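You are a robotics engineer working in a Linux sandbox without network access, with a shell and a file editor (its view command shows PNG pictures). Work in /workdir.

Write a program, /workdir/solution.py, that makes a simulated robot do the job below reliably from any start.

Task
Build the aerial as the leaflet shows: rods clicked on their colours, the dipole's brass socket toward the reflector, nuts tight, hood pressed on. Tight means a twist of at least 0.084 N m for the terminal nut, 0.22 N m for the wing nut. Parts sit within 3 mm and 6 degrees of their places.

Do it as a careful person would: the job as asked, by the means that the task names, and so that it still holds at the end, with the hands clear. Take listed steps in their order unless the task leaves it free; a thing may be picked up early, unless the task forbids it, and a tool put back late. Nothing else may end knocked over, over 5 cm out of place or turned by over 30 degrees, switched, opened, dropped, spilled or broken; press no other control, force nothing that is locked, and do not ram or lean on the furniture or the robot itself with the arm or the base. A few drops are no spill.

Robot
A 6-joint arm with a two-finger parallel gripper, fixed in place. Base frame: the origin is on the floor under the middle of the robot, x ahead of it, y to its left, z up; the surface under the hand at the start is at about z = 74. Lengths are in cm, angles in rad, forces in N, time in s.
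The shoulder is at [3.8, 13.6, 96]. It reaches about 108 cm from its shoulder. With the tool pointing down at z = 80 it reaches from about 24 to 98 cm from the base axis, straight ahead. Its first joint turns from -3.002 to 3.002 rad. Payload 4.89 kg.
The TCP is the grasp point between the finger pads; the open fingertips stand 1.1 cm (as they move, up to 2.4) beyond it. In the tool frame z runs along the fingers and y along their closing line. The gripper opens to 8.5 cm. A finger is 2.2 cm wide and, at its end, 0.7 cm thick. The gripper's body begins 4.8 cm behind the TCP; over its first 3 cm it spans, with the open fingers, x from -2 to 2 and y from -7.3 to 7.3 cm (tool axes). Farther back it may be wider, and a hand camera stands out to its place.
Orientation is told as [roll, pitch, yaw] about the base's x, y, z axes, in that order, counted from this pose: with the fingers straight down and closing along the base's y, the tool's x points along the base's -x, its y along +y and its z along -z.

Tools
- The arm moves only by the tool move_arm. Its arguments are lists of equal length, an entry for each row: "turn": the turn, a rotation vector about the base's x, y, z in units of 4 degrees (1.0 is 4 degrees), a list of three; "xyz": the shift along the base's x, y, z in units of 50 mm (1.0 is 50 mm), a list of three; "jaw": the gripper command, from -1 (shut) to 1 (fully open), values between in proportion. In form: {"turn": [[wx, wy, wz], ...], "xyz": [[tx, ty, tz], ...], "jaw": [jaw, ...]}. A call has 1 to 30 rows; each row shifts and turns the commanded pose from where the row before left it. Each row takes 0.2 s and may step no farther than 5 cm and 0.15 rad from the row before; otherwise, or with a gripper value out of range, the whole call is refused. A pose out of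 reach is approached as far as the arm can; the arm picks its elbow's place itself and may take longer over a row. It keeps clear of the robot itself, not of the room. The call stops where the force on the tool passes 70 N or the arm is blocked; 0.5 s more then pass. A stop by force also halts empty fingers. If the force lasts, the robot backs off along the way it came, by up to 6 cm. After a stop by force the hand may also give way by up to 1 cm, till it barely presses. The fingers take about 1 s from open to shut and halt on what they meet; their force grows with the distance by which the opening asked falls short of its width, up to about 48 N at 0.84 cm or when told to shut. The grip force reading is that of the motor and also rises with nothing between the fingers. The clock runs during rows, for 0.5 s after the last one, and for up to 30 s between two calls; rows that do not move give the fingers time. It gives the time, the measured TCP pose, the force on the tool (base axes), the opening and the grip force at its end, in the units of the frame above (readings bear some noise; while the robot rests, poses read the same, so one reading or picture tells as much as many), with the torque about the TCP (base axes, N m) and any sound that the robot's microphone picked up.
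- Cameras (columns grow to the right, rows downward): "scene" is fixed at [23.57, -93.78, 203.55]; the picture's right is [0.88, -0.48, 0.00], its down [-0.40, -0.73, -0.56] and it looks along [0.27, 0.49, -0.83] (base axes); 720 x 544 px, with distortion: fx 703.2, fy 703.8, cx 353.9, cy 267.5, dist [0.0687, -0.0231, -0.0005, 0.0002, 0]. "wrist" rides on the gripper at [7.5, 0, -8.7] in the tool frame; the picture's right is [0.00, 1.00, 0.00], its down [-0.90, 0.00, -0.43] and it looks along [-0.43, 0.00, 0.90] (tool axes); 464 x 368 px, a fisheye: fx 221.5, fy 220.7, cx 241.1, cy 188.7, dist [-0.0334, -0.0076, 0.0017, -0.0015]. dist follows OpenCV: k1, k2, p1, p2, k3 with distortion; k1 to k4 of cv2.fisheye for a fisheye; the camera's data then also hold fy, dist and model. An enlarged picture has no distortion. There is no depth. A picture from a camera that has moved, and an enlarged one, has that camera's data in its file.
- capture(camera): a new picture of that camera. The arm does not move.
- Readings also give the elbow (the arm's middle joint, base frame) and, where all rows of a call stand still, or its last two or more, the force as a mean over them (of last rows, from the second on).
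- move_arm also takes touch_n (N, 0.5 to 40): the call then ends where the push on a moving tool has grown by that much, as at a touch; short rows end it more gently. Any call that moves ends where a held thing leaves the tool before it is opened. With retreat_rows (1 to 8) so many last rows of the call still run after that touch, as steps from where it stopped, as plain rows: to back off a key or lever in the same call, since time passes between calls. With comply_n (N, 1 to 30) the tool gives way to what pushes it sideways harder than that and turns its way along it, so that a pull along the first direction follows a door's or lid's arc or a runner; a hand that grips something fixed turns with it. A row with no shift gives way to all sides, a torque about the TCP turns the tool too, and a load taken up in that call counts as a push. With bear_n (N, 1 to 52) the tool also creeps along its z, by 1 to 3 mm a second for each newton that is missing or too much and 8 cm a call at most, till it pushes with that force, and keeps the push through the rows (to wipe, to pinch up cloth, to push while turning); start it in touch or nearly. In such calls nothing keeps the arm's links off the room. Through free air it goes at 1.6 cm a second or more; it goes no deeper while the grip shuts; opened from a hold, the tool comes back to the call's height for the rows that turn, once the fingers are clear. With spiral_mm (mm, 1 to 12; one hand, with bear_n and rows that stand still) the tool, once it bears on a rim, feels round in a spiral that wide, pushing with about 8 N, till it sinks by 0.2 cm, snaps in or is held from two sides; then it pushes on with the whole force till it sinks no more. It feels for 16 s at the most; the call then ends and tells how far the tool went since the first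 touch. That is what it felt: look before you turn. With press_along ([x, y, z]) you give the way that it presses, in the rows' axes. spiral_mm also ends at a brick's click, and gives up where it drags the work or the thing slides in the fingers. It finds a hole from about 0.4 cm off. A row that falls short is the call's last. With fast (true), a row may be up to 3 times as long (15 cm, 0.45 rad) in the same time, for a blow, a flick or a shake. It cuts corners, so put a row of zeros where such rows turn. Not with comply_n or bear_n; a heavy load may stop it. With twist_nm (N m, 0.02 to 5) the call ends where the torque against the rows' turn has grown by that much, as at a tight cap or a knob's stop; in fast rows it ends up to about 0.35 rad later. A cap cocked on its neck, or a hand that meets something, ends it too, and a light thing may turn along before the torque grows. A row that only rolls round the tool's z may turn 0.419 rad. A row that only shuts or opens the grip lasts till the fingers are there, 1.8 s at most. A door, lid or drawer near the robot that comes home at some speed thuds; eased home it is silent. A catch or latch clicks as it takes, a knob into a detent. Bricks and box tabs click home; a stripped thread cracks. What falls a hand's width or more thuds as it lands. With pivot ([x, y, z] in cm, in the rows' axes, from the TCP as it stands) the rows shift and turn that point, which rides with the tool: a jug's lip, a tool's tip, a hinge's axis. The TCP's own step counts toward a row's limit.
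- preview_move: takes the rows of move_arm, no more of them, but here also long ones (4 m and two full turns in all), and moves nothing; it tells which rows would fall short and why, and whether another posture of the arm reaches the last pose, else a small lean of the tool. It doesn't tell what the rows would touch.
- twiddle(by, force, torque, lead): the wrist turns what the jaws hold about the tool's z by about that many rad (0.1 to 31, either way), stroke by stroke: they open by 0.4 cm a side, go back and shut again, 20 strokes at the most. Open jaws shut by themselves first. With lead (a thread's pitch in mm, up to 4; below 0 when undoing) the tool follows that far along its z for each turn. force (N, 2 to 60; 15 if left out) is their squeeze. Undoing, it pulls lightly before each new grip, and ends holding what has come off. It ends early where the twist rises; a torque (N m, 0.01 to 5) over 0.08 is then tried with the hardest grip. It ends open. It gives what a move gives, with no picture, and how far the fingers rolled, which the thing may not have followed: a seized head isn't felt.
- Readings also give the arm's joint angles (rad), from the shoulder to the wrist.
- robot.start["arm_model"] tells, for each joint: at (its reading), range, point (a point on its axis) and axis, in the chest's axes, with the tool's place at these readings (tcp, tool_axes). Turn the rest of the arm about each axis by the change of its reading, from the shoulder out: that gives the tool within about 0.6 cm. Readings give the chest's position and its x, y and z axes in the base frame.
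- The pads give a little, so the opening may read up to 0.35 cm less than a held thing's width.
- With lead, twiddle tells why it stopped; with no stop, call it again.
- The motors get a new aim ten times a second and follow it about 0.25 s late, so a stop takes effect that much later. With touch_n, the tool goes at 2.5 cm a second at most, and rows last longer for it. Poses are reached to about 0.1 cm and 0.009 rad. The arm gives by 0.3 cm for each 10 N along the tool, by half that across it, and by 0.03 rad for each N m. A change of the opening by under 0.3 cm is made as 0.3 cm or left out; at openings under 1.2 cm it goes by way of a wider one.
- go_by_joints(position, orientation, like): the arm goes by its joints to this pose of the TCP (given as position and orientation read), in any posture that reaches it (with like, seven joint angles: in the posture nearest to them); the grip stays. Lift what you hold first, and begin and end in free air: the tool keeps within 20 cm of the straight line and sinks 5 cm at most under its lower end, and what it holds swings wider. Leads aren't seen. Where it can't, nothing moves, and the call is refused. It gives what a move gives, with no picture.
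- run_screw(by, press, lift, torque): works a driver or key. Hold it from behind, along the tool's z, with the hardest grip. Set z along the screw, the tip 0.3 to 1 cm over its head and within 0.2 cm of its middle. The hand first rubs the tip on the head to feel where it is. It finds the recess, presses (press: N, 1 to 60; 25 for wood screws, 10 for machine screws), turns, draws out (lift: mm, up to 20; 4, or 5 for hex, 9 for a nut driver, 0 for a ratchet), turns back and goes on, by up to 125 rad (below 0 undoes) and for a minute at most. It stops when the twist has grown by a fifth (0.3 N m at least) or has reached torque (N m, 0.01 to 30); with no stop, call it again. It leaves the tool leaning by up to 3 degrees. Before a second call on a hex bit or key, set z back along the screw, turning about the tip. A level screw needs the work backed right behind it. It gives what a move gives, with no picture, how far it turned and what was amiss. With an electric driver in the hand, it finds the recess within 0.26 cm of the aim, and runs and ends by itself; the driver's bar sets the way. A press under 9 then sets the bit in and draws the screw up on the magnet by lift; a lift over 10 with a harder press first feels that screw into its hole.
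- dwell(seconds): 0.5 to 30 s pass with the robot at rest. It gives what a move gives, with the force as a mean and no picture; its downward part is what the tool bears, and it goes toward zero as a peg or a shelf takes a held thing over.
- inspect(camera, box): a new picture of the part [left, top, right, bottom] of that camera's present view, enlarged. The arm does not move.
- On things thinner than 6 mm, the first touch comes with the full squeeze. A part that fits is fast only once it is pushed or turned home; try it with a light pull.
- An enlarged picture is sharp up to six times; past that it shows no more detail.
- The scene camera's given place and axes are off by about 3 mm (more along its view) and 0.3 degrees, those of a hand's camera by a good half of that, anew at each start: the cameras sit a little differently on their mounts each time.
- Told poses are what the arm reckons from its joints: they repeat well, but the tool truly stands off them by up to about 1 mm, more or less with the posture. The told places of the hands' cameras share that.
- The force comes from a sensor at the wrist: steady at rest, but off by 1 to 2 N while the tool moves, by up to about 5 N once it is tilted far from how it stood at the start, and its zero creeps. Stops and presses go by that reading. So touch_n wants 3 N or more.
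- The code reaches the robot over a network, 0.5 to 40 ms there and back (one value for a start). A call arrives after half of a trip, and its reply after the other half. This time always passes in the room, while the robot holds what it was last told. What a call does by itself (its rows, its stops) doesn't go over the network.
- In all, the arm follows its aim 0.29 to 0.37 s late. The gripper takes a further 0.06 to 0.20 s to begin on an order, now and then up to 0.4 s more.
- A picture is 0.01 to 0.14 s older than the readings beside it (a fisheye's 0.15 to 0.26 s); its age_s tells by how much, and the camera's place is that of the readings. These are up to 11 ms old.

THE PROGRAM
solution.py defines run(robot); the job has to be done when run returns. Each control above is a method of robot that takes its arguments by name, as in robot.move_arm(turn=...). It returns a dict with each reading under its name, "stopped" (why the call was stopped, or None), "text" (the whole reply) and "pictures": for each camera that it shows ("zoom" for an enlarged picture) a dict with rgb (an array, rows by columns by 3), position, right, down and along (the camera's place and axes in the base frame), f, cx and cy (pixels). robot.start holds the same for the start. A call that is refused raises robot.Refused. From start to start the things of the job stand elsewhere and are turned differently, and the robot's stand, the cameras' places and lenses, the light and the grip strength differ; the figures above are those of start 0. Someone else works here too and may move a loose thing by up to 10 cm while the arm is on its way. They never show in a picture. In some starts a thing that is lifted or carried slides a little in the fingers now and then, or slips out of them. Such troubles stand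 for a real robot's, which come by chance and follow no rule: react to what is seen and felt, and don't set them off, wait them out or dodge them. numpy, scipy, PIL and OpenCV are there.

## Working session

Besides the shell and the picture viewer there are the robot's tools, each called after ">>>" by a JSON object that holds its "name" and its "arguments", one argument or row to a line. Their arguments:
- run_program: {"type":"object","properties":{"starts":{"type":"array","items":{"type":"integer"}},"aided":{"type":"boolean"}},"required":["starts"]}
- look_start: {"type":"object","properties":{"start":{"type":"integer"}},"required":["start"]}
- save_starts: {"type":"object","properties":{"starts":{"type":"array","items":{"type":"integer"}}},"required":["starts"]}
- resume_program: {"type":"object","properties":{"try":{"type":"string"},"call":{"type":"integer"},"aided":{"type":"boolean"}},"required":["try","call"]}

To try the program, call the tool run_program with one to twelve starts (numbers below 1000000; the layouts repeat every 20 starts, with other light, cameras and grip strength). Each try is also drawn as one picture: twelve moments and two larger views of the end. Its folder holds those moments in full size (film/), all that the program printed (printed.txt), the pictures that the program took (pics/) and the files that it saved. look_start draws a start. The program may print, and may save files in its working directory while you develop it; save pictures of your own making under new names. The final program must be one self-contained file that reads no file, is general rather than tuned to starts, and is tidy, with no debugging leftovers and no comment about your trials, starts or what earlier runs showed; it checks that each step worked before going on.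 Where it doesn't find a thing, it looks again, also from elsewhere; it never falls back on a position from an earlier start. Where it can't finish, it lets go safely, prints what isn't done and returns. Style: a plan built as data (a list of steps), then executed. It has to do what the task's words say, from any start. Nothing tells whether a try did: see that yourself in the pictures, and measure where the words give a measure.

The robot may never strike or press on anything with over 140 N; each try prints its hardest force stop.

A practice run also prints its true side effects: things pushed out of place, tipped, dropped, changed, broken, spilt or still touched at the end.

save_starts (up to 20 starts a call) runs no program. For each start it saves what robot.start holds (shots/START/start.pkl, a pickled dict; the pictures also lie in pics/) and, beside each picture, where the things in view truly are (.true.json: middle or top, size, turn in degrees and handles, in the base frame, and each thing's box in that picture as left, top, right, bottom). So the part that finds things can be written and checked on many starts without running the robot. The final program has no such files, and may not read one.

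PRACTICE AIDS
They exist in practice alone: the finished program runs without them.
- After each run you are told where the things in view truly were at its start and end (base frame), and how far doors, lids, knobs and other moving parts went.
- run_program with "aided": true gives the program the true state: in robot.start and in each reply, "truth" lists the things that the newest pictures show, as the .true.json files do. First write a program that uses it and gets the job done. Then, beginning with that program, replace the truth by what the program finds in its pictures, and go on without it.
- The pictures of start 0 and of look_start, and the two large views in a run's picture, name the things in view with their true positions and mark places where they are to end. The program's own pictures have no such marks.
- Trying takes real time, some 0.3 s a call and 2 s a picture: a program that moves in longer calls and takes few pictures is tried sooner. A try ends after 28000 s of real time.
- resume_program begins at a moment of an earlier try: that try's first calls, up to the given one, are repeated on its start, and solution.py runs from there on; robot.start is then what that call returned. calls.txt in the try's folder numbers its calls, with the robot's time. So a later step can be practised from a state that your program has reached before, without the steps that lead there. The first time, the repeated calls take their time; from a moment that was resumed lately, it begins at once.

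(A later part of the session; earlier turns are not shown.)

```bash
cd /workdir && wc -l src/*.py dev/*.py && cat src/10_geometry.py src/20_shapes.py
```

```text
    89 src/10_geometry.py
   227 src/20_shapes.py
   116 src/30_arm.py
   219 src/40_motion.py
   173 src/50_pictures.py
   228 src/55_fitting.py
   272 src/60_eyes.py
   273 src/65_planning.py
    92 src/70_handling.py
    36 src/80_building.py
    38 dev/base0.py
    39 dev/collect.py
    14 dev/e1.py
    50 dev/exp0.py
    67 dev/harness.py
    85 dev/lib.py
    27 dev/meas.py
    17 dev/mont.py
    11 dev/s1.py
    12 dev/t1.py
    25 dev/t10.py
    16 dev/t11.py
    12 dev/t12.py
     5 dev/t13.py
    22 dev/t14.py
    11 dev/t15.py
    10 dev/t16.py
     4 dev/t2.py
     7 dev/t3.py
    10 dev/t4.py
    21 dev/t5.py
    43 dev/t6.py
    11 dev/t7.py
     7 dev/t8.py
    12 dev/t9.py
     8 dev/z.py
  2309 total
"""Builds the aerial of the leaflet from parts that lie scattered on the bench.

Lengths are in cm, angles in rad, forces in N. A pose is a 4 x 4 matrix in the robot's base frame.
"""
import copy
import functools
import itertools
from collections import namedtuple

import cv2
import numpy as np
from scipy.ndimage import gaussian_filter, maximum_filter1d
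from scipy.spatial import ConvexHull
from scipy.spatial.transform import Rotation

# ---------------------------------------------------------------- geometry

X, Y, Z = np.eye(3)
TOOL_DOWN = np.diag([-1.0, 1.0, -1.0])
BENCH_Z = 74.0


def unit(v):
    v = np.asarray(v, float)
    return v / np.maximum(np.linalg.norm(v, axis=-1, keepdims=True), 1e-9)


def rot(vector):
    return Rotation.from_rotvec(np.asarray(vector, float)).as_matrix()


def rotvec(matrix):
    return Rotation.from_matrix(matrix).as_rotvec()


def pose(place=(0, 0, 0), axes=np.eye(3)):
    """A pose, or a stack of poses, from places and axes."""
    place, axes = np.asarray(place, float), np.asarray(axes, float)
    T = np.zeros(np.broadcast_shapes(place.shape[:-1], axes.shape[:-2]) + (4, 4))
    T[..., :3, :3], T[..., :3, 3], T[..., 3, 3] = axes, place, 1.0
    return T


def inv(T):
    back = np.swapaxes(T[..., :3, :3], -1, -2)
    return pose(-(back @ T[..., :3, 3:])[..., 0], back)


def carry(T, points):
    """Points of a frame, seen from outside it."""
    return np.asarray(points) @ np.swapaxes(T[..., :3, :3], -1, -2) + T[..., None, :3, 3]


def at(T, point):
    return T[..., :3, :3] @ np.asarray(point, float) + T[..., :3, 3]


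def shifted(T, step):
    return pose(T[..., :3, 3] + step, T[..., :3, :3])


def turned(T, vector, centre):
    R = rot(vector)
    return pose((R @ (T[..., :3, 3] - centre)[..., None])[..., 0] + centre, R @ T[..., :3, :3])


def swing_onto(a, b):
    """The smallest turn that takes direction a to direction b, as a rotation vector."""
    normal = np.cross(a, b)
    return unit(normal) * np.arctan2(np.linalg.norm(normal, axis=-1), np.sum(a * b, -1))[..., None]


def gap(A, B):
    """Distance and angle between two poses."""
    return np.linalg.norm(A[:3, 3] - B[:3, 3]), np.linalg.norm(rotvec(B[:3, :3] @ A[:3, :3].T))


def line(A, B, step, swing):
    """Evenly spaced poses after A, up to B."""
    distance, angle = gap(A, B)
    n = int(max(1, np.ceil(distance / step - 1e-6), np.ceil(angle / swing - 1e-6)))
    share = np.arange(1, n + 1)[:, None] / n
    return pose(A[:3, 3] + share * (B[:3, 3] - A[:3, 3]), rot(share * rotvec(B[:3, :3] @ A[:3, :3].T)) @ A[:3, :3])


def wrap(angle):
    return (angle + np.pi) % (2 * np.pi) - np.pi


# ---------------------------------------------------------------- shapes

Solid = namedtuple("Solid", "frame half round colour bevel")


def box(colour, xs, ys, zs, bevel=0.0, frame=pose()):
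    spans = np.array([xs, ys, zs], float)
    return Solid(frame @ pose(spans.mean(1)), np.abs(spans[:, 1] - spans[:, 0]) / 2, False, colour, bevel)


def tube(colour, start, end, radius):
    start, end = np.array(start, float), np.array(end, float)
    axes = rot(swing_onto(Z, unit(end - start) * np.sign(end[2] - start[2] + 1e-9)))
    half = np.array([radius, radius, np.linalg.norm(end - start) / 2])
    return Solid(pose((start + end) / 2, axes), half, True, colour, 0.0)


def both(size):
    return -size, size


def spread(half, spacing, ends=False):
    """Evenly spread places between -half and half."""
    n = int(np.ceil(2 * half / spacing - 1e-6))
    return np.linspace(-half, half, n + 1) if ends else (np.arange(n) + 0.5) * 2 * half / n - half


def ring(radius, spacing, least):
    n = max(least, int(np.ceil(2 * np.pi * radius / spacing)))
    angles = (np.arange(n) + 0.5) * 2 * np.pi / n
    return np.c_[np.cos(angles), np.sin(angles), np.zeros(n)]


def rim(centre, radius):
    """A circle that shows on a level face, as rows like those of solid_edges."""
    return [[*(np.array(centre) + n * radius), *np.cross(Z, n), *Z, *Z, 0.0] for n in ring(1, 9, 16)]


def stripe(middle, along, half, normal):
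    """A straight line that shows on a face, as rows like those of solid_edges."""
    return [[*(np.array(middle) + u * along), *along, *normal, *normal, 0.0] for u in spread(half, 0.25)]


def globe(n):
    """Directions spread evenly all round."""
    heights, angles = spread(1.0, 2 / n), 2.39996 * np.arange(n)
    return np.c_[np.sqrt(1 - heights ** 2)[:, None] * np.c_[np.cos(angles), np.sin(angles)], heights]


DIRECTIONS = globe(300)


def solid_skin(solid, spacing, ends):
    """Rows of place, normal and area over a solid's surface; with ends, its edges are among them."""
    rows, half = [], solid.half
    if solid.round:
        out, levels = ring(half[0], spacing, 8), spread(half[2], spacing, ends)
        area = 4 * np.pi * half[0] * half[2] / (len(out) * len(levels))
        rows += [[*(n * half[0] + Z * z), *n, area] for n in out for z in levels]
        rows += [[*(n * half[0] * 0.65 + s * Z * half[2]), *(s * Z), np.pi * half[0] ** 2 / len(out)]
                 for n in out for s in both(1)]
    else:
        for i, j, k in ((0, 1, 2), (1, 2, 0), (2, 0, 1)):
            us, vs, e = spread(half[j], spacing, ends), spread(half[k], spacing, ends), np.eye(3)
            area = 4 * half[j] * half[k] / (len(us) * len(vs))
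            rows += [[*(s * half[i] * e[i] + u * e[j] + v * e[k]), *(s * e[i]), area]
                     for u in us for v in vs for s in both(1)]
    rows = np.array(rows)
    return np.c_[carry(solid.frame, rows[:, :3]), rows[:, 3:6] @ solid.frame[:3, :3].T, rows[:, 6]]


def solid_edges(solid, spacing):
    """Rows of place, tangent, the normals of the two faces that meet there, and the edge's rounding."""
    rows, half, e = [], solid.half, np.eye(3)
    if solid.round:
        rows += [[*(Z * z), *Z, *X, *-X, half[0]] for z in spread(half[2], spacing) for _ in both(1)]
        for row in rows[::2]:
            row[3:6] = -Z
        rows += [[*(n * half[0] + s * Z * half[2]), *np.cross(Z, n), *(s * Z), *n, 0.0]
                 for n in ring(half[0], spacing * 0.7, 10) for s in both(1)]
    else:
        core = half - solid.bevel
        for i, j, k in ((0, 1, 2), (1, 2, 0), (2, 0, 1)):
            rows += [[*(u * e[i] + a * core[j] * e[j] + b * core[k] * e[k]), *e[i], *(a * e[j]), *(b * e[k]), solid.bevel]
                     for u in spread(core[i], spacing) for a in both(1) for b in both(1)]
    rows, R = np.array(rows), solid.frame[:3, :3]
    return np.c_[carry(solid.frame, rows[:, :3]), rows[:, 3:6] @ R.T, rows[:, 6:9] @ R.T, rows[:, 9:12] @ R.T, rows[:, 12]]


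class Shape:
    """A rigid thing as coloured boxes and tubes, with marks on its faces."""

    def __init__(self, solids, marks=(), spacing=0.5):
        self.solids = solids
        self.frames = np.array([s.frame for s in solids])
        self.halves = np.array([s.half for s in solids])
        self.rounds = np.array([s.round for s in solids])
        self.corners = [carry(s.frame, [n * s.half[0] + z * Z for n in ring(1, 9, 12) for z in both(s.half[2])] if s.round
                              else list(itertools.product(*map(both, s.half)))) for s in solids]
        self.hull = np.concatenate(self.corners)
        self.low, self.high = self.hull.min(0), self.hull.max(0)
        self.middle, self.radius = (self.low + self.high) / 2, np.linalg.norm(self.high - self.low) / 2
        self.outline = self.bare([solid_skin(s, max(spacing, 0.6), True) for s in solids], -0.03)[0][:, :3]
        self.skin, self.skin_solid = self.bare([solid_skin(s, spacing, False) for s in solids], 0.005)
        self.edges, self.edge_solid = self.bare([solid_edges(s, spacing * 0.6) for s in solids], -0.03)
        self.edges = np.concatenate([self.edges, *marks])
        self.edge_solid = np.r_[self.edge_solid, np.full(len(self.edges) - len(self.edge_solid), -1)]

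    def bare(self, samples, margin):
        """The samples of the solids that are not buried in another solid, and the solid of each."""
        owner = np.concatenate([np.full(len(rows), i) for i, rows in enumerate(samples)])
        rows = np.concatenate(samples)
        distances = self.distances(rows[:, :3] + (0.01 * rows[:, 3:6] if margin > 0 else 0))
        distances[owner, np.arange(len(rows))] = np.inf
        keep = distances.min(0) > margin
        return rows[keep], owner[keep]

    def local(self, points):
        return (points - self.frames[:, None, :3, 3]) @ self.frames[:, :3, :3]

    def distances(self, points):
        """Signed distance of each point (columns) from each solid (rows)."""
        p = self.local(points)
        q = np.abs(p) - self.halves[:, None]
        q[self.rounds, :, 0] = np.hypot(p[self.rounds, :, 0], p[self.rounds, :, 1]) - self.halves[self.rounds, :1]
        q[self.rounds, :, 1] = -1e3
        return np.sqrt(np.square(np.maximum(q, 0)).sum(-1)) + np.minimum(q.max(-1), 0)

    def spans(self, eye, rays, which=slice(None), slack=0.0):
        """Where rays from the eye enter and leave each solid, in lengths of the ray."""
        frames, rounds = self.frames[which], self.rounds[which, None]
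        start = (eye - frames[:, None, :3, 3]) @ frames[:, :3, :3]
        ray = rays @ frames[:, :3, :3] + 1e-9
        half = np.maximum(self.halves - slack, 0.01)[which, None]
        t0, t1 = (-half - start) / ray, (half - start) / ray
        enter, leave = np.minimum(t0, t1).max(-1), np.maximum(t0, t1).min(-1)
        if rounds.any():
            a = np.square(ray[..., :2]).sum(-1)
            b = (start * ray)[..., :2].sum(-1) / a
            root = np.sqrt(np.maximum(b * b - (np.square(start[..., :2]).sum(-1) - half[..., 0] ** 2) / a, 0))
            enter = np.where(rounds, np.maximum(enter, -b - root), enter)
            leave = np.where(rounds, np.minimum(leave, -b + root), leave)
        return enter, leave

    def hides(self, points, eye, own=None):
        """Which points the shape hides from the eye; own names a solid for each point that is passed over."""
        enter, leave = self.spans(eye, points - eye, slack=0.02 + 0.4 * np.array([[s.bevel] for s in self.solids]))
        hit = (leave > np.maximum(enter, 0)) & (enter < 0.998)
        if own is not None:
            hit &= np.arange(len(self.solids))[:, None] != own
        return hit.any(0)

    def shown(self):
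        """The area that each sample of the skin shows toward each of the DIRECTIONS."""
        places, normals, areas = self.skin[:, :3], self.skin[:, 3:6], self.skin[:, 6]
        return np.array([np.maximum(normals @ d, 0) * areas * ~self.hides(places, self.middle + 40 * d, self.skin_solid)
                         for d in DIRECTIONS], np.float32)


def saddle(colour, length):
    """The two legs with which a part straddles the boom."""
    return [box(colour, both(length / 2), (s * 0.78, s * 1.26), (-1.2, 0), 0.12) for s in both(1)]


def rod_shape(colour, length):
    ends = [tube(c, (0, s * a, 1.2), (0, s * b, 1.2), r) for s in both(1)
            for c, a, b, r in (("metal", 1.25, length / 2 - 0.5, 0.3), (colour, length / 2 - 0.5, length / 2, 0.36))]
    return Shape([box(colour, both(1.0), both(1.26), (0, 1.8), 0.15)] + saddle(colour, 2.0) + ends, spacing=0.45)


def dipole_shape():
    bend = [(1.5 * np.cos(a), 9.05 + 1.5 * np.sin(a)) for a in np.linspace(0, np.pi, 7)]
    path = [(1.5, 3.7)] + bend + [(-1.5, 3.7)]
    loops = [tube("metal", (a[0], s * a[1], 0.9), (b[0], s * b[1], 0.9), 0.3) for s in both(1) for a, b in zip(path, path[1:])]
    return Shape([box("black", both(2.1), both(3.7), (0, 1.6), 0.15), box("black", both(1.87), both(3.47), (1.4, 2.0), 0.08),
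                  tube("brass", (-2.1, 0, 1.0), (-3.1, 0, 1.0), 0.45)] + saddle("black", 3.0) + loops
                 + [tube("metal", (0, y, 2.0), (0, y, 3.05), 0.2) for y in both(2.1)], spacing=0.7)


def jig_shape():
    bands = [box(colour, (x - 1.5, x + 1.5), both(0.76), (4.49, 6.01), 0.1) for colour, x in STATIONS.items()]
    borders = [stripe((x + end, 0.76 * n[1], 5.25 + 0.76 * n[2]), np.cross(X, n), 0.62, n)
               for x in STATIONS.values() for end in both(1.5) for n in (Y, Z, -Y)]
    pips = [tube("metal", (x, 0, 6), (x, 0, 6.38), 0.3) for x in STATIONS.values()]
    posts = [box("navy", (x - 0.75, x + 0.75), both(1.72), (0.6, 5.45), 0.12) for x in (-4.4, 20.25)]
    caps = [box("black", xs, both(0.77), (4.48, 6.02), 0.08) for xs in ((-11.05, -10.7), (30.4, 30.75))]
    screws = [tube("metal", (x, y, 0.6), (x, y, 0.75), 0.3) for x in (-4.4, 20.25) for y in both(2.7)]
    return Shape([box("navy", (-7.45, 23.95), both(3.5), (0, 0.6), 0.1), box("metal", (-10.7, 30.4), both(0.75), (4.5, 6), 0.1),
                  box("metal", (3.5, 12.5), (-2.85, -1.45), (0.6, 0.61)), tube("metal", (STUD_X, 0, 6), (STUD_X, 0, 7.8), 0.3)]
                 + bands + pips + posts + caps + screws, borders, spacing=0.8)


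def batten_shape(length):
    return Shape([box("wood", both(length / 2), both(3.0), (0, 0.8), 0.05),
                  box("wood", both(length / 2), both(0.72), (0.8, 2.4), 0.08)], spacing=1.0)


STUD_X, BOOM_TOP = -7.8, 6.0
STATIONS = {"black": 0.0, "red": 6.5, "orange": 12.0, "yellow": 17.5, "green": 23.0, "blue": 28.5}
ROD_LENGTHS = {"red": 17.6, "orange": 16.6, "yellow": 15.6, "green": 14.6, "blue": 13.6}
BENCH_HALF = np.array([67.5, 35.5])
SHAPES = {
    "bench": Shape([box("bench", both(BENCH_HALF[0]), both(BENCH_HALF[1]), (-0.02, 0))], spacing=3.0),
    "jig": jig_shape(),
    "long batten": batten_shape(20.5),
    "short batten": batten_shape(11.0),
    "board": Shape([box("wood", both(13.5), both(2.8), (0, 0.8), 0.05)], spacing=1.0),
    "leaflet": Shape([box("paper", both(21.0), both(0.15), (0, 29.7), frame=pose((0, -9.6, 0), rot(-0.47 * X))),
                      box("paper", both(21.0), (-9.6, 9.6), (0, 0.2))], spacing=3.0),
    "reflector": Shape([box("metal", both(0.9), both(12.0), (0, 0.8), 0.06)] + saddle("metal", 1.8),
                       [rim((0, 0, 0.8), 0.38)], spacing=0.7),
    "wing nut": Shape([tube("metal", (0, 0, 0), (0, 0, 0.8), 0.69)]
                      + [box("metal", both(0.57), both(0.18), both(0.6), 0.06, pose((s * 1.13, 0, 0.96), rot(s * 0.22 * Y)))
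                         for s in both(1)], [rim((0, 0, 0.8), 0.31)], spacing=0.25),
    "dipole": dipole_shape(),
    "balun": Shape([box("circuit", both(1.2), both(2.9), (0, 0.16)), box("core", both(0.9), both(0.65), (0.16, 1.3), 0.25)],
                   [rim((0, y, 0.16), 0.28) for y in both(2.1)], spacing=0.4),
    "nut": Shape([tube("brass", (0, 0, 0), (0, 0, 1.7), 0.645)], [rim((0, 0, 1.7), 0.21)], spacing=0.25),
    "hood": Shape([box("grey", both(2.1), both(3.7), (0, 2.9), 0.03)], spacing=0.7),
    **{colour + " rod": rod_shape(colour, length) for colour, length in ROD_LENGTHS.items()},
}


SEATS = {"reflector": (STUD_X, 0, BOOM_TOP), "wing nut": (STUD_X, 0, 6.8), "dipole": (0, 0, BOOM_TOP), "balun": (0, 0, 8.0),
         "first nut": (0, -2.1, 8.16), "second nut": (0, 2.1, 8.16), "hood": (0, 0, 7.6),
         **{colour + " rod": (STATIONS[colour], 0, BOOM_TOP) for colour in ROD_LENGTHS}}
```

```bash
cd /workdir && cat src/30_arm.py src/40_motion.py
```

```text
# ---------------------------------------------------------------- the arm

FULL_OPENING = 8.53


def fingertip(opening):
    """How far the fingertips stand beyond the TCP at an opening."""
    return np.sqrt(5.715 ** 2 - (opening / 2 - 0.52) ** 2) - 3.275


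class Setback(Exception):
    """Something did not go as planned; the step may be tried anew."""


class Arm:
    """Moves the tool and keeps track of its commanded pose (aim), its measured pose (tool) and its load."""

    def __init__(self, robot, room):
        self.robot, self.room = robot, room
        self.jaw, self.load, self.gripped = 1.0, None, 0.0
        self.note(robot.start)
        self.aim, self.trust = self.tool, 4

    def note(self, reply):
        self.reply = reply
        self.tool = pose(reply["position"], Rotation.from_euler("xyz", reply["orientation"]).as_matrix() @ TOOL_DOWN)
        self.opening = reply["opening"]
        self.force = np.array(reply["wrist_force"], float)
        self.torque = np.array(reply["moment"], float)

    def rows(self, poses):
        before = np.concatenate([self.aim[None], poses[:-1]])
        turns = rotvec(poses[:, :3, :3] @ np.swapaxes(before[:, :3, :3], 1, 2))
        return dict(turn=(turns / np.radians(4)).tolist(), xyz=((poses - before)[:, :3, 3] / 5).tolist(),
                    jaw=[self.jaw] * len(poses))

    def move(self, *goals, step=4.5, swing=0.14, rest=0, loaded=False, **options):
        """Goes through the goals in straight lines; tells whether it got to the last."""
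        poses = np.concatenate([line(a, b, step, swing) for a, b in zip((self.aim,) + goals, goals)]
                               + [goals[-1][None]] * rest)
        yields = "comply_n" in options or "bear_n" in options
        for first in range(0, len(poses), 30):
            part = poses[first:first + 30]
            self.note(self.robot.move_arm(**self.rows(part), **options))
            if self.reply["stopped"] or "out of reach" in self.reply["text"]:
                self.halted(np.concatenate([self.aim[None], part]), yields)
                return False
            self.aim = part[-1]
        if yields:
            self.aim, self.trust = self.tool, 0
        elif not loaded:
            self.reckon()
        return True

    def travel(self, goal):
        """Goes to a pose by a free way, and comes to rest there."""
        for _ in range(3):
            width = self.opening if self.load else max(self.opening, (self.jaw + 1) * FULL_OPENING / 2)
            path = self.room.route(self.aim, goal, width, self.load)
            if path is None:
                raise Setback("there is no free way")
            arrived = self.move(*path, step=4.9, swing=0.149, rest=2)
            self.check_load()
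            if arrived:
                return
            if not self.load:
                break
        raise Setback("the arm was stopped on its way")

    def check_load(self):
        """Makes sure that what was gripped is still between the fingers."""
        if self.load and self.reply["stopped"]:
            self.dwell()
        if self.load and self.opening < self.gripped - 0.2:
            thing, self.load = self.load.thing, None
            thing.pose = None
            raise Setback("the %s slipped out of the fingers" % thing.name)

    def halted(self, path, yields):
        """After a stop the commanded pose lies on the path, as far along as the tool got."""
        fine = np.concatenate([path[:1]] + [line(a, b, 0.02, 0.004) for a, b in zip(path, path[1:])])
        off = np.linalg.norm((fine - self.tool)[:, :3] * [5, 5, 5, 1], axis=(1, 2))
        on_path = not yields and off.min() < 0.25
        self.aim, self.trust = (fine[off.argmin()], min(self.trust, 3)) if on_path else (self.tool, 0)

    def reckon(self):
        """In free air the tool stands at its aim on average, so each arrival corrects the aim a little."""
        distance, angle = gap(self.aim, self.tool)
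        self.trust = 0 if distance > 0.25 or angle > 0.03 else self.trust
        share = max(1 / (self.trust + 1), 0.12)
        turn = rot(share * rotvec(self.tool[:3, :3] @ self.aim[:3, :3].T))
        self.aim = pose((self.aim + share * (self.tool - self.aim))[:3, 3], turn @ self.aim[:3, :3])
        self.trust += 1

    def set_jaws(self, opening, rows=2):
        self.jaw = float(np.clip(2 * opening / FULL_OPENING - 1, -1, 1))
        self.move(self.aim, rest=rows - 1, loaded=True)
        return self.opening

    def spread(self):
        """Has the fingers open wide during the next move, after rising to where there is room for that."""
        lifts = shifted(self.aim, np.array([0, 2, 4, 7, 11])[:, None] * Z)
        roomy = np.argmax(self.room.hand_gap(lifts, FULL_OPENING) > 1.0) if self.jaw < 1 else 0
        if roomy:
            self.travel(lifts[roomy])
        self.jaw = 1.0

    def dwell(self, seconds=0.5):
        self.note(self.robot.dwell(seconds=seconds))

    def twiddle(self, **arguments):
        self.note(self.robot.twiddle(**arguments))
        self.aim, self.trust = self.tool, 0
        self.jaw = float(np.clip(2 * self.opening / FULL_OPENING - 1, -1, 1))


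# ---------------------------------------------------------------- kinematics and free paths

class Linkage:
    """The arm's links, measured from the arm model of the start."""

    def __init__(self, start):
        model = start["arm_model"]
        points, axes = np.array(model["point"]) + start["chest position"], np.array(model["axis"])
        side = axes[1]
        self.base = points[0]
        self.upper, self.fore = (np.linalg.norm(np.cross(points[i] - points[j], side)) for i, j in ((3, 1), (4, 3)))
        self.offsets = (points[[1, 3, 5]] - self.base) @ side
        self.wrist = abs((points[6] - points[4]) @ axes[5])
        self.hand = (np.array(model["tcp"]) - model["point"][5]) @ axes[6]
        self.limits = np.array(model["range"])[[0, 1, 3, 4, 5, 6]] + [0.17, -0.17]

    def solve(self, T):
        """For tool poses: joint angles, whether they are in reach, and the places of shoulder, elbow and wrists."""
        z = T[..., :3, 2]
        centre = T[..., :3, 3] - self.hand * z
        d = centre - self.base
        q1 = np.arctan2(d[..., 1], d[..., 0]) - np.arcsin(np.clip(self.offsets[2] / np.hypot(d[..., 0], d[..., 1]), -1, 1))
        out = np.stack([np.cos(q1), np.sin(q1), 0 * q1], -1)
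        side = np.cross(Z, out)
        link = unit(np.cross(z, side))
        inner = centre - self.wrist * link
        r, h = np.sum((inner - self.base) * out, -1), inner[..., 2] - self.base[2]
        bend = np.arccos(np.clip((r * r + h * h - self.upper ** 2 - self.fore ** 2) / (2 * self.upper * self.fore), -1, 1))
        q2 = np.arctan2(r, h) - np.arctan2(self.fore * np.sin(bend), self.upper + self.fore * np.cos(bend))
        dip = np.arctan2(-link[..., 2], np.sum(link * out, -1))
        x = T[..., :3, 0]
        q = np.stack([q1, q2, bend, q2 + bend - dip, np.arccos(np.clip(np.sum(z * side, -1), -1, 1)),
                      np.arctan2(-np.sum(x * np.cross(z, link), -1), -np.sum(x * link, -1))], -1)
        fine = ((q > self.limits[:, 0]) & (q < self.limits[:, 1])).all(-1) & (np.sin(q[..., 4]) > 0.35) & (r > 12)
        elbow = self.base + self.upper * (np.sin(q2)[..., None] * out + np.cos(q2)[..., None] * Z)
        places = [self.base + self.offsets[0] * side, elbow + self.offsets[0] * side, elbow + self.offsets[1] * side,
                  inner + (self.offsets[1] - self.offsets[2]) * side, inner, centre]
        return q, fine, np.stack(places, -2)

    def sweep(self, A, B):
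        """Poses from A to B that swing round the base, with the last joint going the way that its range allows."""
        ends = np.array([A, B])
        q = self.solve(ends)[0]
        d = ends[:, :3, 3] - self.base
        keys = np.c_[np.arctan2(d[:, 1], d[:, 0]), np.hypot(d[:, 0], d[:, 1]), d[:, 2],
                     q[:, 0], q[:, 1] + q[:, 2] - q[:, 3], q[:, 4:]]
        change = np.abs(keys[1] - keys[0])
        n = int(np.ceil(max(np.linalg.norm(change[:3] * [keys[:, 1].max(), 1, 1]) / 4.2,
                            np.linalg.norm([keys[1, 3] - keys[0, 3] - keys[1, 6] + keys[0, 6], *change[4:6]]) / 0.125, 1)))
        azimuth, radius, height, q1, dip, q5, q6 = np.linspace(keys[0], keys[1], n + 1).T[..., None]
        axes = rot(q1 * Z) @ rot(dip * Y) @ rot((np.pi / 2 - q5) * X) @ TOOL_DOWN @ rot(q6 * Z)
        path = pose(self.base + np.c_[radius * np.cos(azimuth), radius * np.sin(azimuth), height], axes)
        path[-1] = B
        return path[1:]

    def balls(self, places):
        """Centres of balls of radius ARM_RADIUS that cover the links."""
        link = unit(places[..., 5, :] - places[..., 4, :])
        joins = [(1, 2, 0.0), (1, 2, 1.0), (0, 1, 0.6), (4, 5, 0.0), (4, 5, 0.5), (4, 5, 1.0), (3, 4, -0.15), (3, 4, 0.5)]
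        joins += [(2, 3, share) for share in np.linspace(0.15, 1, 8)]
        centres = [places[..., a, :] * (1 - share) + places[..., b, :] * share for a, b, share in joins]
        return np.stack(centres + [places[..., 4, :] - 2 * link], -2)


ARM_RADIUS = 5.6


def hand_balls(opening):
    """Rows of place and radius, in the tool's frame, of points and balls that cover the hand."""
    tip, y = fingertip(opening), opening / 2
    knee = np.array([5.5 + 0.13 * y, -6.3 - 0.55 * y])
    side = [(x, y + dy, tip - dz, 0) for x in np.linspace(-1.1, 1.1, 5) for dy in (0, 0.7) for dz in (0, 0.5, 1, 1.6, 2.3, 3, 3.8)]
    side += [(x, y + 0.9, tip - dz, 0.4) for x in both(0.4) for dz in (1.05, 1.8, 2.6, 3.4)]
    side += [(x, y + dy, tip - dz, 0.75) for x in both(0.7) for dy, dz in ((0.8, 4.5), (1.7, 4.7), (2.5, 5.1))]
    side += [(x, *p, 0.85) for x in both(0.6) for p in np.linspace((y + 2.5, tip - 5.1), knee, 5)[1:]]
    side += [(x, *p, 0.8) for x in both(1.2) for p in np.linspace((y + 0.8, tip - 4.5), (1.3, -7.7), 5)[1:]]
    side += [(0, 2.3, -8.3, 2.0), (0, 1.2, -6.8, 2.0), (-4.2, 1.2, -9.2, 1.35), (-4.2, 1.2, -11.2, 1.35)]
    middle = [(0, 0, z, 4.2) for z in (-13.5, -17, -20.5)] + [(*(2.9 * n[:2]), -10.8, 1.0) for n in ring(1, 9, 12)]
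    middle += [(8.2, 0, -10.15, 2.15), (5.3, 0, -11.4, 1.0)]
    return np.concatenate([side, np.array(side) * [1, -1, 1, 1], middle])


class Thing:
    """A thing on the bench: its kind, its pose (None while unknown) and whether it is built in."""

    def __init__(self, name, kind=None):
        self.name, self.kind = name, kind or name
        self.shape = SHAPES[self.kind]
        self.pose, self.built = None, False
        self.missed = []

    def guesses(self):
        return [] if self.pose is None else [self.pose]

    def possible(self, places):
        """Which places are not among the last ones where a close look found nothing."""
        return np.all([np.linalg.norm(places - miss, axis=-1) > 3 for miss in self.missed[-2:]] + [np.ones(len(places))], 0)

    def middle(self):
        return at(self.pose, self.shape.middle)

    def distance(self, points, within, T=None):
        """Distances of points from the thing, cut off at within."""
        local = carry(inv(self.pose if T is None else T), points)
        within = np.broadcast_to(np.asarray(within, float), len(local))
        near = (np.maximum(self.shape.low - local, local - self.shape.high).max(-1) < within).nonzero()[0]
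        result = within.copy()
        for first in range(0, len(near), 20000):
            some = near[first:first + 20000]
            result[some] = np.minimum(self.shape.distances(local[some]).min(0), within[some])
        return result


Load = namedtuple("Load", "thing hold")


class Room:
    """The things on the bench, and the room that they leave for the arm."""

    FAR = 3.0

    def __init__(self, linkage, things):
        self.linkage, self.things = linkage, things
        self.bench = Thing("bench")

    def others(self, *skip):
        return [t for t in self.things.values() if t.pose is not None and t not in skip]

    def inland(self, points):
        """How far inside the bench's outline points lie."""
        return (BENCH_HALF - np.abs(carry(inv(self.bench.pose), points)[..., :2])).min(-1)

    def open_bench(self, points):
        """Which points lie over the bench and clear of the leaflet."""
        leaflet = self.things["leaflet"]
        if leaflet.pose is None:
            return self.inland(points) > -2
        beside = np.abs(carry(inv(leaflet.pose), points)[..., :2]) > leaflet.shape.high[:2] + 1.0
        return (self.inland(points) > -2) & beside.any(-1)

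    def off_site(self, points):
        """How far points lie outside the part of the bench that the finished aerial covers."""
        x, y, _ = np.moveaxis(carry(inv(self.things["jig"].pose), points), -1, 0)
        return np.maximum(np.abs(x - 10) - 21, np.abs(y) - (10.5 - 0.13 * x))

    def clearance(self, points, radii=0.0, skip=(), bench=True):
        """The least gap, for each set of balls, to the bench, the things on it and the walls round it."""
        flat = points.reshape(-1, 3)
        radii = np.broadcast_to(radii, points.shape[:-1]).ravel()
        gaps = np.minimum(flat[:, 2] - BENCH_Z - radii, self.FAR) if bench else np.full(len(flat), self.FAR)
        low, high = flat.min(0) - radii.max() - self.FAR, flat.max(0) + radii.max() + self.FAR
        for thing in self.others(*skip):
            corners = carry(thing.pose, thing.shape.hull)
            if (corners.min(0) < high).all() and (corners.max(0) > low).all():
                gaps = np.minimum(gaps, thing.distance(flat, radii + self.FAR) - radii)
        along, back, _ = carry(inv(self.bench.pose), flat).T
        gaps = np.minimum(gaps, np.minimum(BENCH_HALF[0] + 5 - np.abs(along), BENCH_HALF[1] - back) - radii)
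        return gaps.reshape(points.shape[:-1]).min(-1)

    def hand_gap(self, tools, opening, skip=(), bench=True):
        balls = hand_balls(opening)
        return self.clearance(carry(tools, balls[:, :3]), balls[:, 3], skip, bench)

    def arm_gap(self, tools):
        """The links' least gap to the room and to the hand; below zero out of reach."""
        _, fine, places = self.linkage.solve(tools)
        balls = self.linkage.balls(places)
        camera = at(tools, (8.2, 0, -10.15))[..., None, :]
        own = np.linalg.norm(balls - camera, axis=-1).min(-1) - ARM_RADIUS - 2.2
        stand = np.linalg.norm((tools[..., :3, 3] - self.linkage.base)[..., :2], axis=-1) - 22
        return np.where(fine, np.minimum(np.minimum(own, stand), self.clearance(balls, ARM_RADIUS)), -9.0)

    def gap(self, tools, opening, load=None):
        """The least gap of arm, hand and load at each tool pose."""
        skip = (load.thing,) if load else ()
        gaps = np.minimum(self.arm_gap(tools), self.hand_gap(tools, opening, skip))
        if load:
            gaps = np.minimum(gaps, self.clearance(carry(tools @ load.hold, load.thing.shape.outline), 0.0, skip))
        return gaps

    def passable(self, path, opening, load, margin):
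        """Whether a path keeps the margin; near its ends it may be as tight as they are."""
        fine = np.concatenate([path[:1]] + [line(a, b, 1.2, 0.1) for a, b in zip(path, path[1:])])
        if not self.linkage.solve(fine[1:])[1].all():
            return False
        gaps = self.gap(fine, opening, load)
        steps = np.diff(fine[:, :3] * [12, 12, 12, 1], axis=0)
        steps[:, 2, 3] = 0
        run = np.r_[0, np.cumsum(np.linalg.norm(steps, axis=(1, 2)))]
        first, last = np.minimum(gaps[[0, -1]] - 0.15, 0.25)
        return bool((gaps >= np.minimum(margin, np.minimum(first + 0.3 * run, last + 0.3 * (run[-1] - run))))[1:].all())

    def raised(self, T, height, opening, load):
        """T lifted till hand and load are that high above the bench, and drawn in where the reach ends."""
        balls = hand_balls(opening)
        lowest = (carry(T, balls[:, :3])[:, 2] - balls[:, 3]).min()
        if load:
            lowest = min(lowest, carry(T @ load.hold, load.thing.shape.hull)[:, 2].min())
        inward = unit((self.linkage.base - T[:3, 3]) * [1, 1, 0])
        tries = shifted(T, max(BENCH_Z + height - lowest, 0) * Z + np.array([0, 2, 4, 7, 11, 16, 22])[:, None] * inward)
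        return tries[np.argmax(self.arm_gap(tries) > 1.5)]

    def route(self, A, B, opening, load=None):
        """A free path from A to B, or None."""
        for height, inner in ((0, False), (5, False), (11, False), (16, False), (16, True), (22, True), (30, False), (30, True)):
            up, down = (self.raised(T, height, opening, load) for T in (A, B))
            stops = [up, down]
            if inner:
                stops[1:1] = [shifted(T, unit((self.linkage.base - T[:3, 3]) * [1, 1, 0])
                                      * max(np.linalg.norm((T[:3, 3] - self.linkage.base)[:2]) - 45, 0)) for T in stops]
            legs = [line(A, up, 4.2, 1)] if gap(A, up)[0] > 0.01 else []
            legs += [self.linkage.sweep(a, b) for a, b in zip(stops, stops[1:])]
            legs += [line(down, B, 4.2, 1)] if gap(down, B)[0] > 0.01 else []
            path = np.concatenate([A[None]] + legs)
            if self.passable(path, opening, load, 2.0):
                return path[1:]
        return None
```

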